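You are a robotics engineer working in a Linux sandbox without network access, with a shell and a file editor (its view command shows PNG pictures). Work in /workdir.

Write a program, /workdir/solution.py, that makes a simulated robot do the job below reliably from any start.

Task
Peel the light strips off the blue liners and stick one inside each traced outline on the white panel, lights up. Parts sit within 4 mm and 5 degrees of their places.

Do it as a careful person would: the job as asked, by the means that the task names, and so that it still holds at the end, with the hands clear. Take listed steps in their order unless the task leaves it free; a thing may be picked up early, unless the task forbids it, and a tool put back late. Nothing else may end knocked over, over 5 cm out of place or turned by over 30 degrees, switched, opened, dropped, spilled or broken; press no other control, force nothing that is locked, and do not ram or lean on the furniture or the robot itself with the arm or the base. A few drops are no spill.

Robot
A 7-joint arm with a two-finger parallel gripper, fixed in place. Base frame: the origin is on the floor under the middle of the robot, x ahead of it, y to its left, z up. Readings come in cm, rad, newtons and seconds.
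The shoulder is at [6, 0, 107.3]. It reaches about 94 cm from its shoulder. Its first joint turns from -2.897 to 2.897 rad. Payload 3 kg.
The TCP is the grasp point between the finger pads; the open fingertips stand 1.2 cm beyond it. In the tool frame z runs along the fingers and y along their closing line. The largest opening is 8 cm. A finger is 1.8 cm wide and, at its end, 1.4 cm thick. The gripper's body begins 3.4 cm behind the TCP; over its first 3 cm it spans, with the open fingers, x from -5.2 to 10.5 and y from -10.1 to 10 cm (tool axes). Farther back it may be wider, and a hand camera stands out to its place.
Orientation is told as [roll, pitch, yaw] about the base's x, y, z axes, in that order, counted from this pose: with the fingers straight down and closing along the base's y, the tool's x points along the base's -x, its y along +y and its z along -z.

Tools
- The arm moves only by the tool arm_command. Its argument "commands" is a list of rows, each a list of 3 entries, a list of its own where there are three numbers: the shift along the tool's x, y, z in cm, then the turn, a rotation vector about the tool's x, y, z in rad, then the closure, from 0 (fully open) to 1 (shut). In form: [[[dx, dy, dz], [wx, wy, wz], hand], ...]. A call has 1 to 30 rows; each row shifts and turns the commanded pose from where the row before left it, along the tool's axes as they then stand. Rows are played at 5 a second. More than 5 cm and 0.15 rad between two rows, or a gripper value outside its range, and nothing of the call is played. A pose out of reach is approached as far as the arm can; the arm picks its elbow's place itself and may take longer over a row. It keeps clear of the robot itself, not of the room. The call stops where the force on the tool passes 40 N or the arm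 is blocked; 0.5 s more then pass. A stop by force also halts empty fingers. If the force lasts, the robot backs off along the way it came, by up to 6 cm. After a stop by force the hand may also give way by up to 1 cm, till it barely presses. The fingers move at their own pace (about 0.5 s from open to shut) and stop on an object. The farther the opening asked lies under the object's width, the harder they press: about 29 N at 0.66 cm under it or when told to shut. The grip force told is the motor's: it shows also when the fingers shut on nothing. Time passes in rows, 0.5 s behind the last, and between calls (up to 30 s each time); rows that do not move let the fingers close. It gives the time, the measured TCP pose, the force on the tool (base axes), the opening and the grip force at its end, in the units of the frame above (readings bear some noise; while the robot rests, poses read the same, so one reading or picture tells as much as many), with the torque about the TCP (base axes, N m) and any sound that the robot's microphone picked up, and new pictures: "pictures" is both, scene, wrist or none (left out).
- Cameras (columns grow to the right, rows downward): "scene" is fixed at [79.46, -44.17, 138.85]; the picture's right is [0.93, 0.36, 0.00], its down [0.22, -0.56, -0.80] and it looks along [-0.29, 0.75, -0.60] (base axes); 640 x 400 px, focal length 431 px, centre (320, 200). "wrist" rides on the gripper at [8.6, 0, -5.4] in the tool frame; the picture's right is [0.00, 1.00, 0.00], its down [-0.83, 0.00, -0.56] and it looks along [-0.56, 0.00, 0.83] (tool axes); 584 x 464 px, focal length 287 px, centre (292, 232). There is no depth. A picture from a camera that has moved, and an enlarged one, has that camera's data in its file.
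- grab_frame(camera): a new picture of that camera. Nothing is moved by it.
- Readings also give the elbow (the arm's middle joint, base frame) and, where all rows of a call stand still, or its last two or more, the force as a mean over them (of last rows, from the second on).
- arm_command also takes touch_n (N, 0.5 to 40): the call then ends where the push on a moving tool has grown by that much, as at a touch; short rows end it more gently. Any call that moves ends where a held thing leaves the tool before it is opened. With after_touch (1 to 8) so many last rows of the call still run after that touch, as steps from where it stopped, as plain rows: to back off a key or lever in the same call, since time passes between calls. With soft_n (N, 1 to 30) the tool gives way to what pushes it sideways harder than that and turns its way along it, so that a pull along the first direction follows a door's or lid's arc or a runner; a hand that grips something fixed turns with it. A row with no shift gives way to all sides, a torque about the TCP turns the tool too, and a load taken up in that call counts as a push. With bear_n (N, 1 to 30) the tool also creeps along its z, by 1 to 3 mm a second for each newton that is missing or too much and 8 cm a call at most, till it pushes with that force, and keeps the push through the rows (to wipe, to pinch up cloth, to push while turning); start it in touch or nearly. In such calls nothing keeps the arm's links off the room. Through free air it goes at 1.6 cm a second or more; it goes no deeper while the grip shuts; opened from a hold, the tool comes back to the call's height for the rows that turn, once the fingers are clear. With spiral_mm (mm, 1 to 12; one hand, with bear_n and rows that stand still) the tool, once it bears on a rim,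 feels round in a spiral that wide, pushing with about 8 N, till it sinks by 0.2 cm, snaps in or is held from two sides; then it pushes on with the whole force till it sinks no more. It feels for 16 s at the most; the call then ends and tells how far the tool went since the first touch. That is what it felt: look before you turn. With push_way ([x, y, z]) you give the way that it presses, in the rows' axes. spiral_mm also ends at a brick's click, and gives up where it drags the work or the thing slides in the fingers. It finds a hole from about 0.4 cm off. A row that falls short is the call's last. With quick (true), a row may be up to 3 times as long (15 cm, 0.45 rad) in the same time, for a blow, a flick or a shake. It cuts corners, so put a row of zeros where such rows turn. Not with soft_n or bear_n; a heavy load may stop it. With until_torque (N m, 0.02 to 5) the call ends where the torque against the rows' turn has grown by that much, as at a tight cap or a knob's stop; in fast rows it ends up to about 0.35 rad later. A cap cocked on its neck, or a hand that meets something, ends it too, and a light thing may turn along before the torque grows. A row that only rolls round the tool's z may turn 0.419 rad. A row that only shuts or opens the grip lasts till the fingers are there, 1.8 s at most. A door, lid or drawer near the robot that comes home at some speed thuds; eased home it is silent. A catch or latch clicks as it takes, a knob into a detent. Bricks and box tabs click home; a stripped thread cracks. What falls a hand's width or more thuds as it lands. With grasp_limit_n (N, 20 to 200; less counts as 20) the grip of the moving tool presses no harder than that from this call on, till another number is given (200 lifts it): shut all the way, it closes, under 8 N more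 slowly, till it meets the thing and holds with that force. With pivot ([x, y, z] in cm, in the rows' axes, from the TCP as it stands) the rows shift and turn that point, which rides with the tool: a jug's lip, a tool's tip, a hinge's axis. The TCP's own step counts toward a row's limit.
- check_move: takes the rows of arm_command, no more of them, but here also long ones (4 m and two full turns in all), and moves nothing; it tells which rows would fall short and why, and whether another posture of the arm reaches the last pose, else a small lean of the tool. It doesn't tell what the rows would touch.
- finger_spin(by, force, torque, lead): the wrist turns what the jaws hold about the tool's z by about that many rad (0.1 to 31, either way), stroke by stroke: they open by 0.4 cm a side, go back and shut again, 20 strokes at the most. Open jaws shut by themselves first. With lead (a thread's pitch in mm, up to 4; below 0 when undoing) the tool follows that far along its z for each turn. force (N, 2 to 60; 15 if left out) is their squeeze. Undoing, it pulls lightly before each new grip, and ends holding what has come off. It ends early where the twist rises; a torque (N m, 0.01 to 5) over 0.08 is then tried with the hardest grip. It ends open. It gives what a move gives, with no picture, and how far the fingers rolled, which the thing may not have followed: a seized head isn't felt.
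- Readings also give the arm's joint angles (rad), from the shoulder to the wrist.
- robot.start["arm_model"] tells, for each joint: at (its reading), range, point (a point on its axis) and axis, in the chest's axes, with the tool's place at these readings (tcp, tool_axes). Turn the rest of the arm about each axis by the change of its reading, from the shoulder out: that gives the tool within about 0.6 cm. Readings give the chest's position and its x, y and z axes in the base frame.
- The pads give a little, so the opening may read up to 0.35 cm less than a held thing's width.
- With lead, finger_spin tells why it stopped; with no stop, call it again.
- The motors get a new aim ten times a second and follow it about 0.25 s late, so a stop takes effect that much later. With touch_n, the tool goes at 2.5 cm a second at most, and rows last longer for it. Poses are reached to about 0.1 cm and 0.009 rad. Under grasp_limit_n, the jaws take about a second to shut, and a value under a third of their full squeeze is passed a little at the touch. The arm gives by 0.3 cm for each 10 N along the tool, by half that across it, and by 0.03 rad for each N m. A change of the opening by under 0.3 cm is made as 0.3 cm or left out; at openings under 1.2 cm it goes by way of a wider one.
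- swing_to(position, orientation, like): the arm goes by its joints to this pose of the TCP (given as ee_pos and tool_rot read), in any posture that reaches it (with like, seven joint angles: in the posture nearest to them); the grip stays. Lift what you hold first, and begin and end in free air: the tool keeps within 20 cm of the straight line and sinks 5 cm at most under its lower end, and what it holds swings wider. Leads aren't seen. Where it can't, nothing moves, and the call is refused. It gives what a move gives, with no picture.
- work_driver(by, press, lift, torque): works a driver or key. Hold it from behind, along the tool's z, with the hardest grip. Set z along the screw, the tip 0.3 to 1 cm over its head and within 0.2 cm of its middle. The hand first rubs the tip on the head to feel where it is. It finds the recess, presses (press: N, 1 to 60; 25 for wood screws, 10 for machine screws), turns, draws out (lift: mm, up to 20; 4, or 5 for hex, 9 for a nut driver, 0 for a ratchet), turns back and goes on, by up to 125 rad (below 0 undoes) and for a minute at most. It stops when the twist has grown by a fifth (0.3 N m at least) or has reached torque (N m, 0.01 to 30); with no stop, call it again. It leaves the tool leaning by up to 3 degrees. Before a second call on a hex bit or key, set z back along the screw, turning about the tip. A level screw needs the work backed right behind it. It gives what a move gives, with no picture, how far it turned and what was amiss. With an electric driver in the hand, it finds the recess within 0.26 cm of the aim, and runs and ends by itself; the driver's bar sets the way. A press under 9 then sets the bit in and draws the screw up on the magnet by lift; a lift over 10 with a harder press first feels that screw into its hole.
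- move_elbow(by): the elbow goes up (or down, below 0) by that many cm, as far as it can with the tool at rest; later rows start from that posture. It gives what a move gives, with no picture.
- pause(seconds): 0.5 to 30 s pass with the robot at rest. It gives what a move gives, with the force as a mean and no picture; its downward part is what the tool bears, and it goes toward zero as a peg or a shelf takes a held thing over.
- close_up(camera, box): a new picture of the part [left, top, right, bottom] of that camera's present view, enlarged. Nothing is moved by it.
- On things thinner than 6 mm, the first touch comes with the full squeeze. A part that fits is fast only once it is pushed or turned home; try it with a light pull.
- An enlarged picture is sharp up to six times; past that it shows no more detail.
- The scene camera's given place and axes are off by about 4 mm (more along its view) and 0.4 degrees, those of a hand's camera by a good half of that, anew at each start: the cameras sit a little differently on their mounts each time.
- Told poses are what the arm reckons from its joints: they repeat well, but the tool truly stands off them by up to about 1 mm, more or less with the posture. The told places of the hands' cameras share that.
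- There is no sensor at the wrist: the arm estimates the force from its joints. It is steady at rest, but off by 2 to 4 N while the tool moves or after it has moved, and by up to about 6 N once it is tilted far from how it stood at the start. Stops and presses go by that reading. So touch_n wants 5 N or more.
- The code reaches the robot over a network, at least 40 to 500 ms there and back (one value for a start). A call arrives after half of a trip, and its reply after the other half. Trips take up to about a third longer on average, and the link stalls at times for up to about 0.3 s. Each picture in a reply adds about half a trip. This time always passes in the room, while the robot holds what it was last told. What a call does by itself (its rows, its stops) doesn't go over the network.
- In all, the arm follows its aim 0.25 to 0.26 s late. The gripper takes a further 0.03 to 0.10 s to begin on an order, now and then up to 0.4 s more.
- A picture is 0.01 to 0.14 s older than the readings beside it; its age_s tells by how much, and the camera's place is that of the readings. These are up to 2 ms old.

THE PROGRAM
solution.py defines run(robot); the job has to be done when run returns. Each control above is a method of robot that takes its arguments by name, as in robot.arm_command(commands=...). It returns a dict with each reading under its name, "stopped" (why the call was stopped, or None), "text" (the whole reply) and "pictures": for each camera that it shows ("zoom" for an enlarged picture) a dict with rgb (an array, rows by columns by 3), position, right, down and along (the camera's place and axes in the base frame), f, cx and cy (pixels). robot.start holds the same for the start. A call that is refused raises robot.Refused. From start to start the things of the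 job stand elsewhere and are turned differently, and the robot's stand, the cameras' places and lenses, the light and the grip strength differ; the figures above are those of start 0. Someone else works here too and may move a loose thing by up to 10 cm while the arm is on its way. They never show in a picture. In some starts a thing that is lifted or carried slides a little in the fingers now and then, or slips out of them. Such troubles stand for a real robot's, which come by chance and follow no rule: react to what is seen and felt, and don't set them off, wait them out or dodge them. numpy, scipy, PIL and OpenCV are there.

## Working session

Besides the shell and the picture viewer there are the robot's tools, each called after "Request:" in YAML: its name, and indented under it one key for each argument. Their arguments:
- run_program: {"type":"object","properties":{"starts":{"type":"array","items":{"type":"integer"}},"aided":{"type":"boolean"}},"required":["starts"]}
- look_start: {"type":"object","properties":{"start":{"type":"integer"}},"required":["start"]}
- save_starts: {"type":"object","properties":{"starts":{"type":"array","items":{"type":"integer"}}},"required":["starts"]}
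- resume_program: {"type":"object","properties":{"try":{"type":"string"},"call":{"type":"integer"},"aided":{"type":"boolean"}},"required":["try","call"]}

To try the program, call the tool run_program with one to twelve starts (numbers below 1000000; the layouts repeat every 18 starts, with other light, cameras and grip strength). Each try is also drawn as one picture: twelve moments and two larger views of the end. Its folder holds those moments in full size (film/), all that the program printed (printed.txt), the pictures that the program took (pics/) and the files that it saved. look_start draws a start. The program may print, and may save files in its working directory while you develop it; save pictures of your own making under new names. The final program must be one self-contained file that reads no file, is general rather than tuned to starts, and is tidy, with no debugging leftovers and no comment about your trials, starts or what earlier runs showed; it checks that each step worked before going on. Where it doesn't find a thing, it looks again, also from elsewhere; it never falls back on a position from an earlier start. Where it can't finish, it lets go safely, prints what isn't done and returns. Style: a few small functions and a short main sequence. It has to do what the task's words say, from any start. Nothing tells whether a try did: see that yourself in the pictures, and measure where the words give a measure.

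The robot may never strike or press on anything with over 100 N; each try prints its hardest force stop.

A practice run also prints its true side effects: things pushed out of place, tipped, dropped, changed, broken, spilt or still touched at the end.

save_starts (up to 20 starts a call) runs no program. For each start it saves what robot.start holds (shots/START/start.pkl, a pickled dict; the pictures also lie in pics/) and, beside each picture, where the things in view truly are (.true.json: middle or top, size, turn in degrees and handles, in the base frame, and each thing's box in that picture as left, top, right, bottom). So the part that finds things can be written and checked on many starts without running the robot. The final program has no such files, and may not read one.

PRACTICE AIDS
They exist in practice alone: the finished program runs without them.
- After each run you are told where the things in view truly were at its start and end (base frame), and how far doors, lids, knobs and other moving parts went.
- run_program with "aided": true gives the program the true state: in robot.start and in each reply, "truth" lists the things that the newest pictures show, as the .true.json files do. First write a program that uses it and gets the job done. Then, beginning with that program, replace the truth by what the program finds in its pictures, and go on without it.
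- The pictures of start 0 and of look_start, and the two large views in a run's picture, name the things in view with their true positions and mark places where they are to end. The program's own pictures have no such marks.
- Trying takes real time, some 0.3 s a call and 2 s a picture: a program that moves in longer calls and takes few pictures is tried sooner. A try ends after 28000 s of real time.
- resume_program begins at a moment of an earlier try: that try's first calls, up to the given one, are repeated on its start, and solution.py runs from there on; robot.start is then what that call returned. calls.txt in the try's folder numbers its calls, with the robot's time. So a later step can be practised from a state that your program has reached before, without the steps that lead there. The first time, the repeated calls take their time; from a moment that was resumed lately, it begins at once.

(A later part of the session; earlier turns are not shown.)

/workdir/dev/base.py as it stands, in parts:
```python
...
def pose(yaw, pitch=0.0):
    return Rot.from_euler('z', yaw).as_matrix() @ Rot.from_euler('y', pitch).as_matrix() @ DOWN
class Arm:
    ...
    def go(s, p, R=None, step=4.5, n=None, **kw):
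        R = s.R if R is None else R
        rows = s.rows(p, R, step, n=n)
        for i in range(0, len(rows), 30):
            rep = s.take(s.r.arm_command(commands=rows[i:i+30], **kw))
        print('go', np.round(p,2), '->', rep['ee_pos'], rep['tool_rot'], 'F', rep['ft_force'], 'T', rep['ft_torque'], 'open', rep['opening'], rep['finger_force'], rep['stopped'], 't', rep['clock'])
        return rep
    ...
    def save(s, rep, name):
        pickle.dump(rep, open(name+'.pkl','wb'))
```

```bash
cd /workdir/runs/006_start1; cut -c1-150 printed.txt | head -20
```

```text
go [48.91 43.73 79.  ] -> [48.95, 43.71, 79.05] [-0.002, 0.0, 0.786] F [0.1, -0.1, -0.6] T [-0.16, -0.18, 0.02] open 1.12 37.6 None t 18.2
go [48.91 43.73 77.  ] -> [48.9, 43.75, 76.97] [0.002, -0.002, 0.786] F [0.2, 1.1, -1.6] T [-0.06, 0.01, 0.13] open 1.12 38.1 None t 19.0
go [48.91 43.73 74.5 ] -> [48.91, 43.66, 76.46] [0.006, -0.002, 0.786] F [0.6, 1.3, -0.6] T [-0.11, -0.06, 0.27] open 1.12 38.0 stopped in row 6: the 
grip 2.4 [48.92, 43.72, 76.43] F [1.0, 0.9, -0.3] open 2.4 0.0 None t 26.9
go [48.91 43.73 80.  ] -> [48.86, 43.7, 79.02] [-0.002, 0.004, 0.785] F [1.9, 1.9, -0.7] T [-0.33, -0.1, 0.05] open 2.4 0.1 None t 27.6
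TRUTH [([49.0, 43.7, 75.5], 45.0, 0, [75.0, 76.0])]
pressed
go [48.91 43.73 79.5 ] -> [48.91, 43.71, 79.51] [-0.002, 0.004, 0.785] F [0.3, 1.4, -1.7] T [-0.4, -0.23, -0.01] open 2.4 0.0 None t 28.5
go [48.91 43.73 79.5 ] -> [48.96, 43.73, 79.48] [0.0, -0.008, 0.785] F [0.3, 0.8, -1.7] T [-0.27, -0.17, 0.01] open 2.4 0.1 None t 29.3
grip 0 [48.95, 43.74, 79.48] F [0.2, 0.7, -1.6] open 0.0 28.8 None t 30.3
go [47.21 45.43 79.5 ] -> [47.22, 45.41, 79.52] [-0.001, 0.003, 0.784] F [1.3, 0.9, -0.8] T [-0.27, -0.07, 0.04] open 0.0 28.8 None t 31.2
go [47.21 45.43 76.5 ] -> [47.19, 45.47, 76.49] [0.0, 0.004, 0.785] F [1.2, 1.6, -1.6] T [-0.22, -0.09, 0.08] open 0.0 29.2 None t 32.6
go [47.43 45.21 76.5 ] -> [47.51, 45.23, 76.52] [0.002, -0.003, 0.786] F [1.9, 1.7, -0.4] T [-0.28, 0.24, 0.08] open 0.0 28.9 None t 33.6
go [47.57 45.07 76.5 ] -> [47.5, 45.09, 76.55] [0.002, -0.005, 0.786] F [1.3, 1.7, -0.4] T [-0.29, 0.14, 0.07] open 0.0 28.6 None t 34.4
go [47.71 44.93 76.5 ] -> [47.72, 44.91, 76.49] [-0.005, 0.002, 0.787] F [1.4, 2.0, -1.4] T [-0.4, 0.19, 0.1] open 0.0 29.1 None t 35.4
go [47.85 44.79 76.5 ] -> [47.81, 44.8, 76.48] [0.007, 0.003, 0.787] F [-0.4, 1.7, -0.6] T [-0.37, -0.1, 0.07] open 0.0 29.4 None t 36.2
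go [47.21 45.43 76.5 ] -> [47.25, 45.4, 76.45] [0.002, -0.004, 0.778] F [0.2, 0.7, 0.6] T [-0.18, -0.17, 0.05] open 0.0 29.1 None t 37.0
go [47.21 45.43 79.5 ] -> [47.16, 45.45, 79.53] [-0.005, 0.001, 0.787] F [0.7, 0.4, 0.0] T [-0.13, 0.05, 0.09] open 0.0 28.7 None t 37.8
TRUTH [([49.3, 43.5, 75.5], 45.0, 0, [75.0, 76.0])]
go [48.91 43.73 80.  ] -> [48.92, 43.66, 80.06] [-0.005, 0.001, 0.787] F [1.5, 0.1, 0.7] T [-0.13, 0.05, 0.11] open 0.0 29.2 None t 38.8
```

Request:
save_starts:
  starts: [18,19,20,21,22,23,24,25,26,27,28,29,30,31,32,33,34,35]

```text
shots/18: start.pkl, pics/000_scene.true.json, pics/000_wrist.true.json
shots/19: start.pkl, pics/000_scene.true.json, pics/000_wrist.true.json
shots/20: start.pkl, pics/000_scene.true.json, pics/000_wrist.true.json
shots/21: start.pkl, pics/000_scene.true.json, pics/000_wrist.true.json
shots/22: start.pkl, pics/000_scene.true.json, pics/000_wrist.true.json
shots/23: start.pkl, pics/000_scene.true.json, pics/000_wrist.true.json
shots/24: start.pkl, pics/000_scene.true.json, pics/000_wrist.true.json
shots/25: start.pkl, pics/000_scene.true.json, pics/000_wrist.true.json
shots/26: start.pkl, pics/000_scene.true.json, pics/000_wrist.true.json
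shots/27: start.pkl, pics/000_scene.true.json, pics/000_wrist.true.json
shots/28: start.pkl, pics/000_scene.true.json, pics/000_wrist.true.json
shots/29: start.pkl, pics/000_scene.true.json, pics/000_wrist.true.json
shots/30: start.pkl, pics/000_scene.true.json, pics/000_wrist.true.json
shots/31: start.pkl, pics/000_scene.true.json, pics/000_wrist.true.json
shots/32: start.pkl, pics/000_scene.true.json, pics/000_wrist.true.json
shots/33: start.pkl, pics/000_scene.true.json, pics/000_wrist.true.json
shots/34: start.pkl, pics/000_scene.true.json, pics/000_wrist.true.json
shots/35: start.pkl, pics/000_scene.true.json, pics/000_wrist.true.json
```

```bash
cd /workdir; python3 -c "
import pickle,json,numpy as np
for s in range(18):
  for k in (s,s+18):
    d=pickle.load(open(f'shots/{k}/start.pkl','rb'))
    t=json.load(open(f'shots/{k}/pics/000_scene.true.json'))['things']
    u=[x for x in t if x['name'][0]=='u']
    print(k,d['ee_pos'],d['pictures']['scene']['position'],d['pictures']['scene']['f'],t[0]['centre'],t[5]['centre'],[(x['centre'],x['yaw']) for x in u])
from PIL import Image
W=Image.new('RGB',(320*6,200*3+254*3))
for i in range(18):
    W.paste(Image.open(f'shots/{18+i}/pics/000_scene.png').resize((320,200),Image.LANCZOS),((i%6)*320,(i//6)*200))
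    W.paste(Image.open(f'shots/{18+i}/pics/000_wrist.png').resize((320,254),Image.LANCZOS),((i%6)*320,600+(i//6)*254))
W.save('pics/a.png')
"
```

```text
0 [7.76, 52.34, 104.63] [ 79.46 -44.17 138.85] 430.9 [29.8, 47.6, 74.8] [57.1, 9.5, 74.5] [([87.0, 14.9, 74.7], 71.0)]
18 [33.22, 44.49, 98.71] [ 84.85 -40.15 141.67] 439.2 [29.8, 47.6, 74.8] [57.1, 9.5, 74.5] [([87.0, 14.9, 74.7], 71.0)]
1 [37.8, 41.29, 103.35] [ 50.6  -31.16 153.78] 436.8 [21.3, 52.9, 74.7] [47.2, 6.1, 74.7] [([68.0, 12.9, 74.8], 45.0)]
19 [40.09, 31.59, 104.24] [ 66.51 -29.67 150.52] 444.0 [21.3, 52.9, 74.7] [47.2, 6.2, 74.7] [([68.0, 12.9, 74.8], 45.0)]
2 [35.47, 33.05, 108.29] [ 71.05 -70.84 177.91] 549.5 [14.6, 43.7, 74.7] [60.3, 3.8, 74.7] [([79.0, 5.3, 74.7], 79.0)]
20 [27.61, 41.24, 107.27] [ 84.41 -32.94 157.25] 383.6 [14.6, 43.7, 74.7] [60.3, 3.8, 74.7] [([79.0, 5.3, 74.7], 79.0)]
3 [45.76, 29.73, 99.62] [-28.44  73.33 150.13] 504.2 [15.9, 57.1, 74.8] [68.5, 18.2, 74.5] [([64.5, 23.5, 74.8], 45.0)]
21 [15.48, 35.76, 99.39] [ 36.12 -42.27 145.44] 549.5 [15.9, 57.1, 74.8] [68.5, 18.2, 74.5] [([64.5, 23.5, 74.8], 45.0)]
4 [38.62, 13.91, 108.2] [-18.27  44.62 160.33] 512.8 [19.3, 51.3, 74.7] [50.9, 20.1, 74.8] [([71.6, 16.4, 74.8], 45.0)]
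22 [41.54, 17.36, 107.9] [-21.01  61.64 152.35] 512.6 [19.3, 51.3, 74.7] [50.9, 20.1, 74.8] [([71.6, 16.4, 74.8], 45.0)]
5 [40.23, 9.62, 101.36] [-22.41  49.75 159.86] 461.6 [9.7, 50.1, 74.5] [48.3, 14.9, 74.8] [([69.7, 10.9, 74.7], -168.0)]
23 [43.07, 22.3, 99.8] [ 49.45 -43.05 155.94] 440.1 [9.7, 50.1, 74.5] [48.3, 14.9, 74.8] [([69.7, 10.9, 74.7], -168.0)]
6 [42.17, 23.72, 107.23] [-14.24  65.45 154.58] 496.1 [10.7, 41.2, 74.5] [53.3, 10.9, 74.8] [([73.9, 16.3, 74.8], 29.0)]
24 [26.89, 48.53, 98.94] [ 65.15 -38.13 151.06] 454.6 [10.7, 41.2, 74.5] [53.3, 10.9, 74.8] [([73.9, 16.3, 74.8], 29.0)]
7 [43.04, 10.46, 107.85] [-14.31  54.1  151.12] 483.3 [25.4, 61.2, 74.5] [62.4, 22.0, 74.8] [([84.6, 22.3, 74.7], -155.0)]
25 [47.5, 9.74, 98.0] [ 88.54 -15.43 155.01] 387.7 [25.4, 61.2, 74.5] [62.4, 22.0, 74.8] [([84.6, 22.3, 74.7], -155.0)]
8 [53.1, 4.64, 108.08] [-20.66  33.76 163.47] 418.9 [19.4, 49.9, 74.5] [56.1, 3.7, 74.8] [([78.1, 5.4, 74.7], 101.0)]
26 [32.81, 45.36, 106.66] [-27.76  64.29 141.71] 549.5 [19.4, 49.9, 74.5] [56.1, 3.7, 74.8] [([78.1, 5.4, 74.7], 101.0)]
9 [43.88, -6.78, 103.54] [ -3.77  44.77 164.68] 425.4 [25.5, 48.1, 74.5] [65.1, 4.9, 74.8] [([91.9, 11.9, 74.7], 132.0)]
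27 [44.11, -3.46, 100.27] [ -6.19  69.66 148.55] 481.8 [25.5, 48.1, 74.5] [65.1, 4.9, 74.8] [([91.9, 11.9, 74.7], 132.0)]
10 [38.19, 29.97, 107.16] [-11.66  78.14 144.05] 485.8 [22.3, 59.4, 74.5] [59.5, 20.9, 74.8] [([86.4, 26.9, 74.8], 72.0)]
28 [10.94, 41.37, 102.99] [ 92.54 -64.22 218.66] 549.5 [22.3, 59.4, 74.5] [59.5, 20.9, 74.8] [([86.4, 26.9, 74.8], 72.0)]
11 [3.76, 54.97, 100.46] [ 81.82 -30.19 148.76] 405.4 [21.3, 58.1, 74.5] [59.4, 13.4, 74.8] [([75.1, 20.0, 74.8], 45.0)]
29 [7.44, 36.65, 107.99] [-11.72  71.76 153.54] 503.0 [21.4, 58.1, 74.5] [59.4, 13.4, 74.8] [([75.1, 19.9, 74.8], 45.0)]
12 [37.58, -5.42, 105.6] [ -9.39  57.53 156.19] 506.5 [28.2, 54.4, 74.7] [59.9, 14.4, 74.8] [([82.9, 19.5, 74.8], -145.0)]
30 [20.56, 36.83, 106.44] [ 69.05 -26.48 156.98] 440.2 [28.2, 54.4, 74.7] [59.9, 14.4, 74.8] [([82.9, 19.5, 74.8], -145.0)]
13 [52.86, -9.18, 106.58] [ 27.61  51.33 152.3 ] 490.2 [52.4, 25.8, 74.8] [47.3, -35.2, 74.8] [([70.3, -33.7, 74.8], 18.0)]
31 [38.84, -29.18, 106.16] [ 44.14 -73.53 145.47] 408.3 [52.4, 25.8, 74.8] [47.3, -35.2, 74.8] [([70.3, -33.7, 74.8], 18.0)]
14 [46.75, -0.6, 107.6] [-28.55  36.75 143.95] 546.4 [25.3, 52.3, 74.8] [67.9, 20.6, 74.5] [([82.5, 16.1, 74.5], 51.0)]
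32 [34.14, 34.59, 106.9] [ 83.44 -48.12 181.14] 549.5 [25.3, 52.3, 74.8] [67.9, 20.6, 74.5] [([82.5, 16.1, 74.5], 51.0)]
15 [41.92, 6.77, 106.5] [ 97.97 -69.04 160.58] 549.5 [29.8, 40.5, 74.8] [64.8, -2.0, 74.5] [([80.1, 13.5, 74.8], 44.0)]
33 [41.23, 13.59, 106.56] [ -3.99  51.06 155.25] 514.9 [29.8, 40.5, 74.8] [64.8, -2.0, 74.5] [([80.1, 13.5, 74.8], 44.0)]
16 [10.35, 47.26, 101.11] [  9.29  60.58 168.47] 491.5 [33.3, 51.1, 74.8] [66.0, 18.5, 74.8] [([86.3, 19.9, 74.8], -176.0)]
34 [38.63, 38.9, 99.19] [ 61.11 -40.23 149.23] 492.2 [33.3, 51.1, 74.8] [66.0, 18.5, 74.8] [([86.3, 19.9, 74.8], -176.0)]
17 [43.69, 21.08, 108.35] [-47.68  54.65 168.04] 549.5 [26.2, 44.1, 74.8] [63.0, 10.1, 74.8] [([75.1, 12.9, 74.8], 45.0)]
35 [10.52, 40.99, 101.04] [ 63.85 -36.25 152.11] 485.0 [26.2, 44.1, 74.8] [63.0, 10.1, 74.8] [([75.1, 12.9, 74.8], 45.0)]
```

View /workdir/pics/a.png

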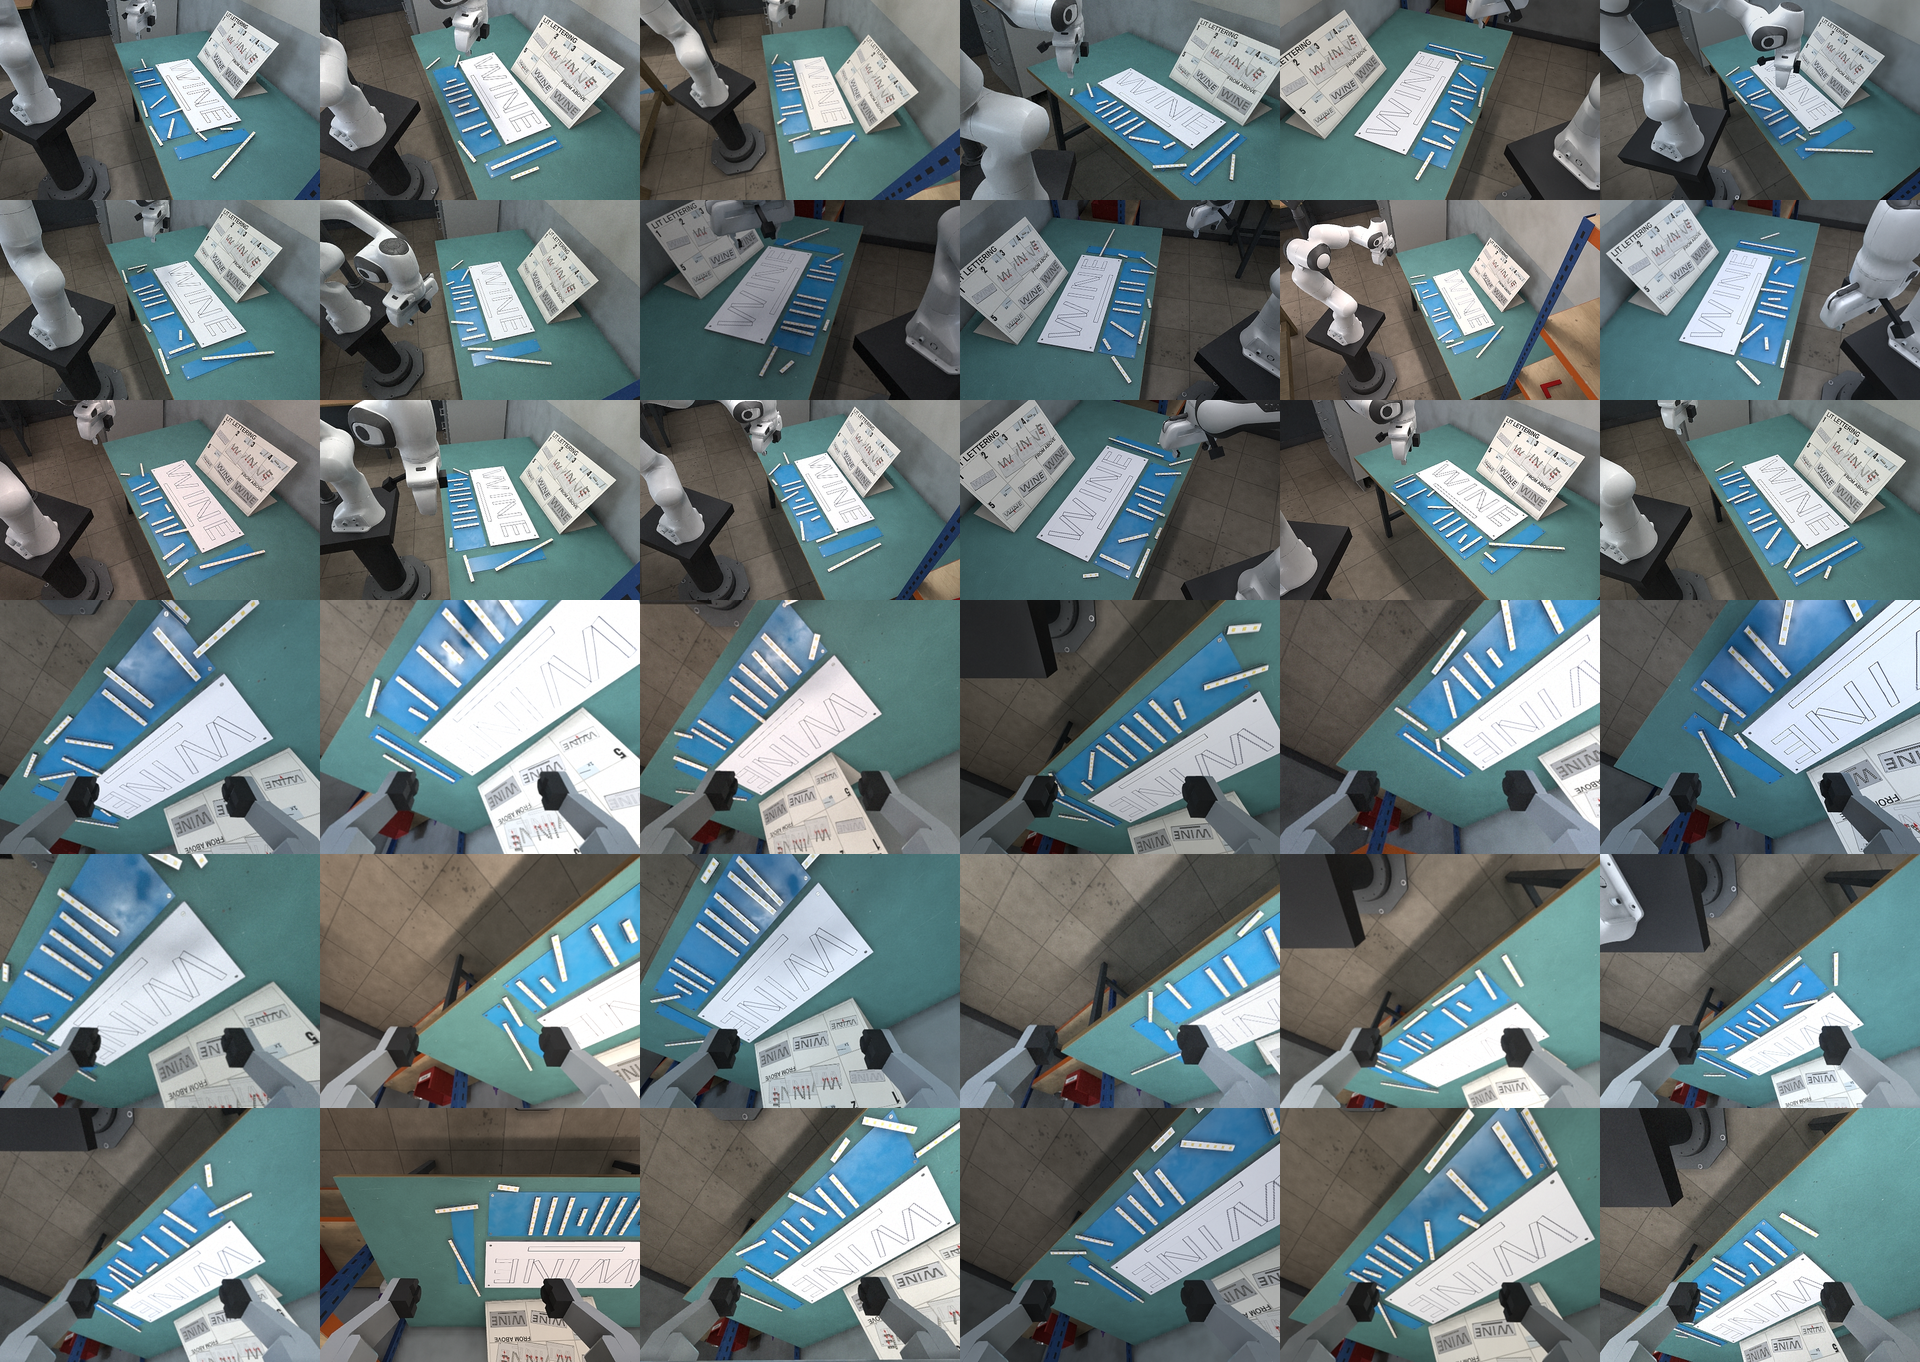

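```bash
cd /workdir; cat > dev/coarse.py <<'EOF'
def project(pic, pts):
    d = np.asarray(pts, float) - pic['position']
    depth = np.maximum(d @ pic['along'], 1e-3)
    return np.stack([pic['cx'] - 0.5 + pic['f'] * (d @ pic['right']) / depth,
                     pic['cy'] - 0.5 + pic['f'] * (d @ pic['down']) / depth], -1)

def sample(pic, image, pts, outside=0.0):
    uv = project(pic, pts).astype(np.float32)
    return cv2.remap(image, uv[..., 0], uv[..., 1], cv2.INTER_LINEAR, borderValue=(outside,) * 3)

def grid(centre, yaw, half_u, half_v, step):
    u, v = np.meshgrid(np.arange(-half_u, half_u, step), np.arange(-half_v, half_v, step))
    c, s = np.cos(yaw), np.sin(yaw)
    return np.stack([centre[0] + c * u - s * v, centre[1] + s * u + c * v, centre[2] + 0 * u], -1)

def blue_mask(pic):
    h, s, v = cv2.split(cv2.cvtColor(cv2.GaussianBlur(pic['rgb'], (0, 0), 1), cv2.COLOR_RGB2HSV))
    return ((h > 96) & (h < 111) & (s > 105) & (v > 50)).astype(np.float32)

def find_liner(pics):
    masks = [blue_mask(p) for p in pics]
    best = (0, None)
    for z in np.arange(40, 100, 0.5):
        pts = grid((0, 0, z), 0, 110, 110, 1.0)
        votes = np.array([sample(p, m, pts, np.nan) for p, m in zip(pics, masks)])
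        both = np.nan_to_num(votes.min(0))
        score = both.sum() / (np.nansum(votes.max(0)) + 100)
        if score > best[0]:
            blue = np.nan_to_num(np.fmin.reduce(votes)) > 0.5
            n, lab = cv2.connectedComponents(cv2.dilate(blue.astype(np.uint8), np.ones((5, 5))))
            k = np.bincount(lab.ravel(), both.ravel()).argmax()
            best = (score, pts[blue & (lab == k)].mean(0))
    return best
EOF
cat dev/base.py dev/coarse.py > /tmp/t.py; cat >> /tmp/t.py <<'EOF'
import time
for s in range(36):
    d=pickle.load(open(f'shots/{s}/start.pkl','rb')); t=time.time()
    sc,c=find_liner(list(d['pictures'].values())); print(s, round(sc,2), c.round(1), round(time.time()-t,2), end=' | ' if s%3!=2 else '\n')
EOF
python3 /tmp/t.py
```

```text
0 0.4 [39.4 37.8 74.5] 0.25 | 1 0.59 [41.8 23.8 74. ] 0.36 | 2 0.45 [51.7 17.  75. ] 0.3
3 0.49 [38.9 36.2 73.5] 0.32 | 4 0.68 [45.4 28.2 74.5] 0.21 | 5 0.58 [37.3 28.5 76.5] 0.22
6 0.58 [44.5 24.3 72.5] 0.2 | 7 0.69 [52.5 35.  75. ] 0.22 | 8 0.49 [44.6 21.7 76.5] 0.18
9 0.63 [53.6 24.4 74.5] 0.29 | 10 0.77 [53.9 35.3 74. ] 0.28 | 11 0.36 [44.5 39.4 74. ] 0.29
12 0.44 [47.5 30.3 75.5] 0.28 | 13 0.55 [52.7 -8.9 75.5] 0.28 | 14 0.62 [52.  35.2 75.5] 0.25
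15 0.44 [51.5 20.3 75. ] 0.33 | 16 0.55 [59.2 31.9 74.5] 0.33 | 17 0.65 [49.7 24.5 74.5] 0.35
18 0.5 [48.3 29.6 75. ] 0.31 | 19 0.55 [41.2 23.9 74. ] 0.33 | 20 0.47 [44.6 18.6 75. ] 0.33
21 0.62 [36.2 36.3 74.5] 0.3 | 22 0.58 [43.1 28.8 76.5] 0.27 | 23 0.64 [40.1 28.1 73.5] 0.24
24 0.54 [35.3 27.8 75.5] 0.3 | 25 0.49 [49.2 38.1 74.5] 0.33 | 26 0.57 [42.8 21.5 76. ] 0.32
27 0.6 [53.9 24.9 75. ] 0.32 | 28 0.6 [53.5 36.  74. ] 0.34 | 29 0.64 [47.3 32.6 74.5] 0.35
30 0.64 [49.2 30.6 75. ] 0.31 | 31 0.58 [52.7 -8.5 73.5] 0.29 | 32 0.61 [53.6 34.7 75. ] 0.29
33 0.74 [51.9 21.4 75. ] 0.35 | 34 0.52 [49.3 34.9 75. ] 0.28 | 35 0.42 [38.  32.3 75.5] 0.29
```

```bash
cd /workdir; cat dev/base.py dev/coarse.py > solution.py; cat >> solution.py <<'EOF'
CAM = np.array([8.6, 0, -5.4])
def run(robot):
    a = Arm(robot); pics = {'start': robot.start['pictures']}; truth = {}
    def view(name, cam, yaw, pitch):
        R = pose(yaw, np.radians(pitch))
        rep = a.go(np.array(cam) - R @ CAM, R, pictures='wrist')
        pics[name] = dict(rep['pictures']['wrist'], p=a.p, R=a.R); truth[name] = rep.get('truth')
        return pics[name]
    _, c = find_liner(list(robot.start['pictures'].values()))
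    az = np.arctan2(c[1], c[0] - 6); out = np.array([np.cos(az), np.sin(az), 0])
    a.go(a.p + [0, 0, max(0, 112 - a.p[2])])
    pic = view('lookout', c + 6 * out + [0, 0, 48], az, 20)
    pts = grid(c, 0, 60, 60, 0.5)
    blue = (sample(pic, blue_mask(pic), pts) > 0.5).astype(np.uint8)
    n, lab, st, _ = cv2.connectedComponentsWithStats(cv2.morphologyEx(blue, cv2.MORPH_OPEN, np.ones((3, 3))))
    closed = cv2.morphologyEx(blue, cv2.MORPH_CLOSE, np.ones((6, 6)))
    n, lab, st, _ = cv2.connectedComponentsWithStats(closed)
    k = 1 + st[1:, 4].argmax()
    (x, y), (w, h), ang = cv2.minAreaRect(pts[lab == k][:, :2].astype(np.float32))
    yaw = np.radians(ang + (90 if w > h else 0))
    if np.cos(yaw - az) < 0: yaw += np.pi
    yaw = az + (yaw - az + np.pi) % (2 * np.pi) - np.pi
    print('liner', x, y, w, h, np.degrees(yaw))
    v = np.array([np.cos(yaw), np.sin(yaw), 0]); u = np.array([v[1], -v[0], 0]); z = np.array([0, 0, 1.0])
    o = np.array([x, y, c[2]]) + 18.5 * v
    pics['frame'] = (o, yaw)
    view('l0', o - 24 * u - 16 * v + 30 * z, yaw + 0.5, 25)
    view('l1', o - 16 * v + 30 * z, yaw, 25)
    view('l2', o + 28 * u - 16 * v + 30 * z, yaw - 0.6, 20)
    view('o0', o + 14 * u - 9 * v + 21 * z, yaw, 10)
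    view('o1', o - 14 * u - 9 * v + 21 * z, yaw, 10)
    view('y0', o - 16 * u - 16 * v + 24 * z, yaw - 1.5, 0)
    view('y1', o + 16 * u - 16 * v + 24 * z, yaw + 1.5, 0)
    pics['scene2'] = robot.grab_frame(camera='scene')['pictures']['scene']
    pickle.dump((pics, truth), open('survey.pkl', 'wb'))
EOF
```

```text
(no output)
```

Request:
run_program:
  starts: [0,19,2,21,4,23,6,25,8,27,28,29]

```text
start 0: the program ran to its end; ended at 26 s after 10 calls; force stops 0; side effects: none; picture: runs/008_start0/film.png
truly, at the start (base frame, cm): long light strip middle [29.8, 47.6, 74.8], turned 45.0 degrees; long light strip middle [57.3, 23.8, 74.8], turned 52.0 degrees; long light strip middle [25.9, 54.4, 74.7], turned 132.0 degrees; long light strip middle [39.7, 37.5, 74.8], turned 45.0 degrees; long light strip middle [49.1, 27.7, 74.8], turned 78.0 degrees; long light strip middle [57.1, 9.5, 74.5], turned -37.0 degrees; long light strip middle [45.5, 21.2, 74.5], turned -49.0 degrees; long light strip middle [61.1, 15.6, 74.8], turned -76.0 degrees; long light strip middle [35.6, 38.8, 74.8], turned -132.0 degrees; short light strip middle [23.5, 46.7, 74.7], turned -127.0 degrees; short light strip middle [81.2, 25.3, 74.5], turned 30.0 degrees; short light strip middle [73.7, 16.9, 74.7], turned -31.0 degrees; underline light strip middle [87.0, 14.9, 74.7], turned 71.0 degrees
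truly, at the end (base frame, cm): long light strip middle [29.8, 47.6, 74.8], turned 45.0 degrees; long light strip middle [57.3, 23.8, 74.8], turned 52.0 degrees; long light strip middle [25.9, 54.4, 74.7], turned 132.0 degrees; long light strip middle [39.7, 37.5, 74.8], turned 45.0 degrees; long light strip middle [49.1, 27.7, 74.8], turned 78.0 degrees; long light strip middle [57.1, 9.5, 74.5], turned -37.0 degrees; long light strip middle [45.5, 21.2, 74.5], turned -49.0 degrees; long light strip middle [61.1, 15.6, 74.8], turned -76.0 degrees; long light strip middle [35.6, 38.8, 74.8], turned -132.0 degrees; short light strip middle [23.5, 46.7, 74.7], turned -127.0 degrees; short light strip middle [81.2, 25.3, 74.5], turned 30.0 degrees; short light strip middle [73.7, 16.9, 74.7], turned -31.0 degrees; underline light strip middle [87.0, 14.9, 74.7], turned 71.0 degrees; lettering leaflet middle [72.2, 67.6, 87.3], turned -47.0 degrees
go [  7.76  52.34 112.  ] -> [7.72, 52.31, 112.0] [0.0, 0.001, 0.002] F [0.4, 1.0, -0.6] T [0.02, -0.01, -0.07] open 8.01 0.1 None t 1.4
go [ 47.52  46.98 114.48] -> [47.57, 46.84, 114.49] [0.007, 0.347, 0.85] F [-0.4, 0.4, 0.8] T [0.03, -0.18, 0.0] open 8.01 0.1 None t 3.9
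liner 46.85118865966797 31.483654022216797 13.210856437683105 54.11516571044922 45.412193298339865
go [33.03 55.41 95.97] -> [33.22, 55.41, 95.86] [-0.009, 0.445, 1.286] F [1.0, 0.7, 1.7] T [-0.11, -0.04, -0.01] open 8.01 0.0 None t 6.0
go [52.48 37.19 95.97] -> [52.37, 37.31, 95.83] [0.007, 0.434, 0.794] F [-0.1, 1.4, 0.9] T [0.1, -0.15, 0.08] open 8.01 0.1 None t 8.9
go [74.67 14.8  96.48] -> [74.71, 14.79, 96.56] [0.0, 0.346, 0.192] F [-0.8, 1.5, -0.5] T [0.0, -0.15, 0.07] open 8.01 0.0 None t 11.4
go [68.78 33.79 88.69] -> [68.76, 33.73, 88.66] [0.002, 0.176, 0.798] F [0.0, 1.9, 0.6] T [0.01, -0.03, -0.11] open 8.01 0.0 None t 14.2
go [48.84 53.44 88.69] -> [48.92, 53.47, 88.63] [-0.004, 0.176, 0.792] F [-0.7, 1.1, -1.0] T [0.03, -0.21, 0.21] open 8.01 0.1 None t 16.6
go [43.75 38.91 93.1 ] -> [43.68, 38.95, 93.09] [0.002, 0.004, -0.709] F [0.7, 0.3, -0.4] T [0.17, 0.09, 0.01] open 8.01 0.0 None t 19.7
go [54.32 28.49 93.1 ] -> [54.29, 28.44, 93.12] [0.004, 0.002, 2.297] F [-0.1, 1.0, 0.1] T [-0.11, -0.08, -0.11] open 8.01 0.1 None t 25.0

start 19: the program ran to its end; ended at 23 s after 10 calls; force stops 0; side effects: none; picture: runs/008_start19/film.png
truly, at the start (base frame, cm): long light strip middle [21.3, 52.9, 74.7], turned 103.0 degrees; long light strip middle [45.9, 17.3, 74.8], turned 45.0 degrees; long light strip middle [28.1, 35.1, 74.8], turned 45.0 degrees; long light strip middle [39.9, 23.3, 74.8], turned 45.0 degrees; long light strip middle [10.0, 46.8, 74.5], turned 79.0 degrees; long light strip middle [47.2, 6.2, 74.7], turned -32.0 degrees; long light strip middle [34.0, 29.2, 74.8], turned 45.0 degrees; long light strip middle [69.7, 6.0, 74.5], turned 42.0 degrees; long light strip middle [31.0, 32.2, 74.8], turned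 45.0 degrees; short light strip middle [25.1, 38.1, 74.8], turned 45.0 degrees; short light strip middle [51.2, 16.3, 74.8], turned -127.0 degrees; short light strip middle [37.0, 26.2, 74.8], turned 45.0 degrees; underline light strip middle [68.0, 12.9, 74.8], turned 45.0 degrees; lettering leaflet middle [71.9, 51.6, 87.3], turned -39.0 degrees
truly, at the end (base frame, cm): long light strip middle [21.3, 52.9, 74.7], turned 103.0 degrees; long light strip middle [45.9, 17.3, 74.8], turned 45.0 degrees; long light strip middle [28.1, 35.1, 74.8], turned 45.0 degrees; long light strip middle [39.9, 23.3, 74.8], turned 45.0 degrees; long light strip middle [10.0, 46.8, 74.5], turned 79.0 degrees; long light strip middle [47.2, 6.2, 74.7], turned -32.0 degrees; long light strip middle [34.0, 29.2, 74.8], turned 45.0 degrees; long light strip middle [69.7, 6.0, 74.5], turned 42.0 degrees; long light strip middle [31.0, 32.2, 74.8], turned 45.0 degrees; short light strip middle [25.1, 38.1, 74.8], turned 45.0 degrees; short light strip middle [51.2, 16.3, 74.8], turned -127.0 degrees; short light strip middle [37.0, 26.2, 74.8], turned 45.0 degrees; underline light strip middle [68.0, 12.9, 74.8], turned 45.0 degrees; lettering leaflet middle [71.9, 51.6, 87.3], turned -39.0 degrees
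go [ 40.09  31.59 112.  ] -> [40.06, 31.54, 112.05] [0.0, -0.002, 0.0] F [-1.1, 1.0, -1.6] T [-0.1, -0.22, -0.01] open 8.01 0.0 None t 1.3
go [ 51.36  30.72 113.98] -> [51.45, 30.75, 113.93] [0.003, 0.348, 0.595] F [-0.1, -0.8, -0.1] T [0.19, 0.03, 0.03] open 8.01 0.0 None t 3.1
liner 36.476959228515625 27.608152389526367 13.435027122497559 54.44721603393555 45.0
go [22.83 51.64 95.47] -> [22.64, 51.61, 95.42] [0.0, 0.44, 1.285] F [0.1, -0.8, 0.5] T [0.12, -0.15, 0.15] open 8.01 0.0 None t 5.7
go [42.14 33.27 95.47] -> [42.28, 33.21, 95.53] [0.002, 0.433, 0.782] F [-1.4, -0.3, -1.1] T [0.03, -0.04, -0.02] open 8.01 0.1 None t 7.7
go [64.17 10.73 95.98] -> [64.28, 10.85, 95.95] [0.0, 0.351, 0.188] F [-1.0, -0.3, -1.3] T [0.07, -0.1, -0.04] open 8.01 0.0 None t 9.9
go [58.42 29.75 88.19] -> [58.39, 29.77, 88.13] [-0.003, 0.181, 0.787] F [-0.7, -1.4, 0.5] T [0.18, 0.03, 0.15] open 8.01 0.0 None t 11.7
go [38.62 49.55 88.19] -> [38.56, 49.62, 88.25] [0.0, 0.17, 0.787] F [-0.5, -1.2, -0.7] T [0.24, 0.07, 0.07] open 8.01 0.1 None t 13.9
go [33.43 35.05 92.6 ] -> [33.49, 34.93, 92.54] [0.0, 0.005, -0.719] F [-1.3, -0.1, -0.2] T [0.03, -0.1, 0.0] open 8.01 0.0 None t 16.9
go [43.92 24.56 92.6 ] -> [43.88, 24.64, 92.65] [0.004, 0.0, 2.286] F [-1.0, -0.5, -0.2] T [0.07, 0.02, -0.1] open 8.01 0.1 None t 22.1

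start 2: the program ran to its end; ended at 24 s after 10 calls; force stops 0; side effects: none; picture: runs/008_start2/film.png
truly, at the start (base frame, cm): long light strip middle [14.6, 43.7, 74.7], turned -71.0 degrees; long light strip middle [49.4, 13.8, 74.8], turned 45.0 degrees; long light strip middle [31.6, 31.6, 74.8], turned 45.0 degrees; long light strip middle [29.3, 34.6, 74.8], turned 39.0 degrees; long light strip middle [25.7, 37.5, 74.8], turned 45.0 degrees; long light strip middle [60.3, 3.8, 74.7], turned 55.0 degrees; long light strip middle [39.2, 27.6, 74.8], turned 45.0 degrees; long light strip middle [46.5, 16.8, 74.8], turned 45.0 degrees; long light strip middle [34.6, 28.6, 74.8], turned 45.0 degrees; short light strip middle [24.0, 44.4, 74.8], turned 167.0 degrees; short light strip middle [69.2, 13.0, 74.5], turned -132.0 degrees; short light strip middle [47.7, 6.6, 74.8], turned -110.0 degrees; underline light strip middle [79.0, 5.3, 74.7], turned 79.0 degrees
truly, at the end (base frame, cm): long light strip middle [14.6, 43.7, 74.7], turned -71.0 degrees; long light strip middle [49.4, 13.8, 74.8], turned 45.0 degrees; long light strip middle [31.6, 31.6, 74.8], turned 45.0 degrees; long light strip middle [29.3, 34.6, 74.8], turned 39.0 degrees; long light strip middle [25.7, 37.5, 74.8], turned 45.0 degrees; long light strip middle [60.3, 3.8, 74.7], turned 55.0 degrees; long light strip middle [39.2, 27.6, 74.8], turned 45.0 degrees; long light strip middle [46.5, 16.8, 74.8], turned 45.0 degrees; long light strip middle [34.6, 28.6, 74.8], turned 45.0 degrees; short light strip middle [24.0, 44.4, 74.8], turned 167.0 degrees; short light strip middle [69.2, 13.0, 74.5], turned -132.0 degrees; short light strip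 middle [47.7, 6.6, 74.8], turned -110.0 degrees; underline light strip middle [79.0, 5.3, 74.7], turned 79.0 degrees; lettering leaflet middle [77.1, 44.6, 87.3], turned -43.0 degrees
go [ 35.47  33.05 112.  ] -> [35.51, 33.08, 112.01] [0.0, 0.0, 0.0] F [0.9, 1.1, -0.8] T [-0.18, 0.22, -0.06] open 8.0 0.1 None t 1.2
go [ 63.13  21.23 114.98] -> [63.13, 21.19, 114.99] [0.004, 0.345, 0.358] F [-0.6, 1.1, -0.5] T [-0.23, -0.04, -0.08] open 8.0 0.0 None t 3.2
liner 39.39630889892578 24.292095184326172 12.881682395935059 53.44384765625 42.27368545532226
go [26.9  48.94 96.47] -> [26.84, 48.92, 96.39] [-0.002, 0.443, 1.239] F [0.2, 1.3, -0.6] T [-0.27, 0.22, -0.15] open 8.0 0.1 None t 6.3
go [45.32 29.68 96.47] -> [45.25, 29.66, 96.43] [-0.002, 0.435, 0.733] F [1.9, 2.3, -1.1] T [-0.5, 0.35, -0.15] open 8.0 0.0 None t 8.9
go [66.26  6.11 96.98] -> [66.36, 6.14, 96.88] [0.007, 0.351, 0.142] F [0.8, 2.4, -0.4] T [-0.31, 0.02, 0.07] open 8.0 0.1 None t 11.2
go [61.42 25.39 89.19] -> [61.41, 25.37, 89.09] [-0.007, 0.182, 0.737] F [0.7, 0.3, -0.3] T [-0.08, 0.09, 0.03] open 8.0 0.2 None t 12.8
go [42.58 46.11 89.19] -> [42.7, 46.0, 89.32] [0.003, 0.175, 0.737] F [-0.7, 0.9, 0.4] T [-0.08, 0.03, -0.07] open 8.0 0.0 None t 15.6
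go [36.7  31.87 93.6 ] -> [36.59, 31.98, 93.56] [0.001, -0.001, -0.761] F [0.9, 0.6, -0.6] T [0.0, 0.19, -0.01] open 8.0 0.1 None t 19.1
go [46.69 20.89 93.6 ] -> [46.68, 20.8, 93.57] [-0.003, -0.005, 2.238] F [-0.6, 1.8, 0.2] T [-0.33, 0.17, -0.13] open 8.0 0.1 None t 24.2

start 21: the program ran to its end; ended at 27 s after 10 calls; force stops 0; side effects: none; picture: runs/008_start21/film.png
truly, at the start (base frame, cm): long light strip middle [15.9, 57.1, 74.8], turned -70.0 degrees; long light strip middle [48.2, 16.7, 74.8], turned 8.0 degrees; long light strip middle [24.5, 45.7, 74.8], turned 45.0 degrees; long light strip middle [36.4, 33.9, 74.8], turned 45.0 degrees; long light strip middle [33.4, 36.2, 74.8], turned -139.0 degrees; long light strip middle [68.5, 18.2, 74.5], turned 72.0 degrees; long light strip middle [30.5, 39.8, 74.8], turned 45.0 degrees; long light strip middle [40.0, 27.9, 74.8], turned 170.0 degrees; long light strip middle [27.5, 42.8, 74.8], turned 45.0 degrees; short light strip middle [8.1, 55.5, 74.5], turned -85.0 degrees; short light strip middle [48.8, 25.9, 74.8], turned -146.0 degrees; short light strip middle [22.6, 48.4, 74.8], turned -149.0 degrees; underline light strip middle [64.5, 23.5, 74.8], turned 45.0 degrees
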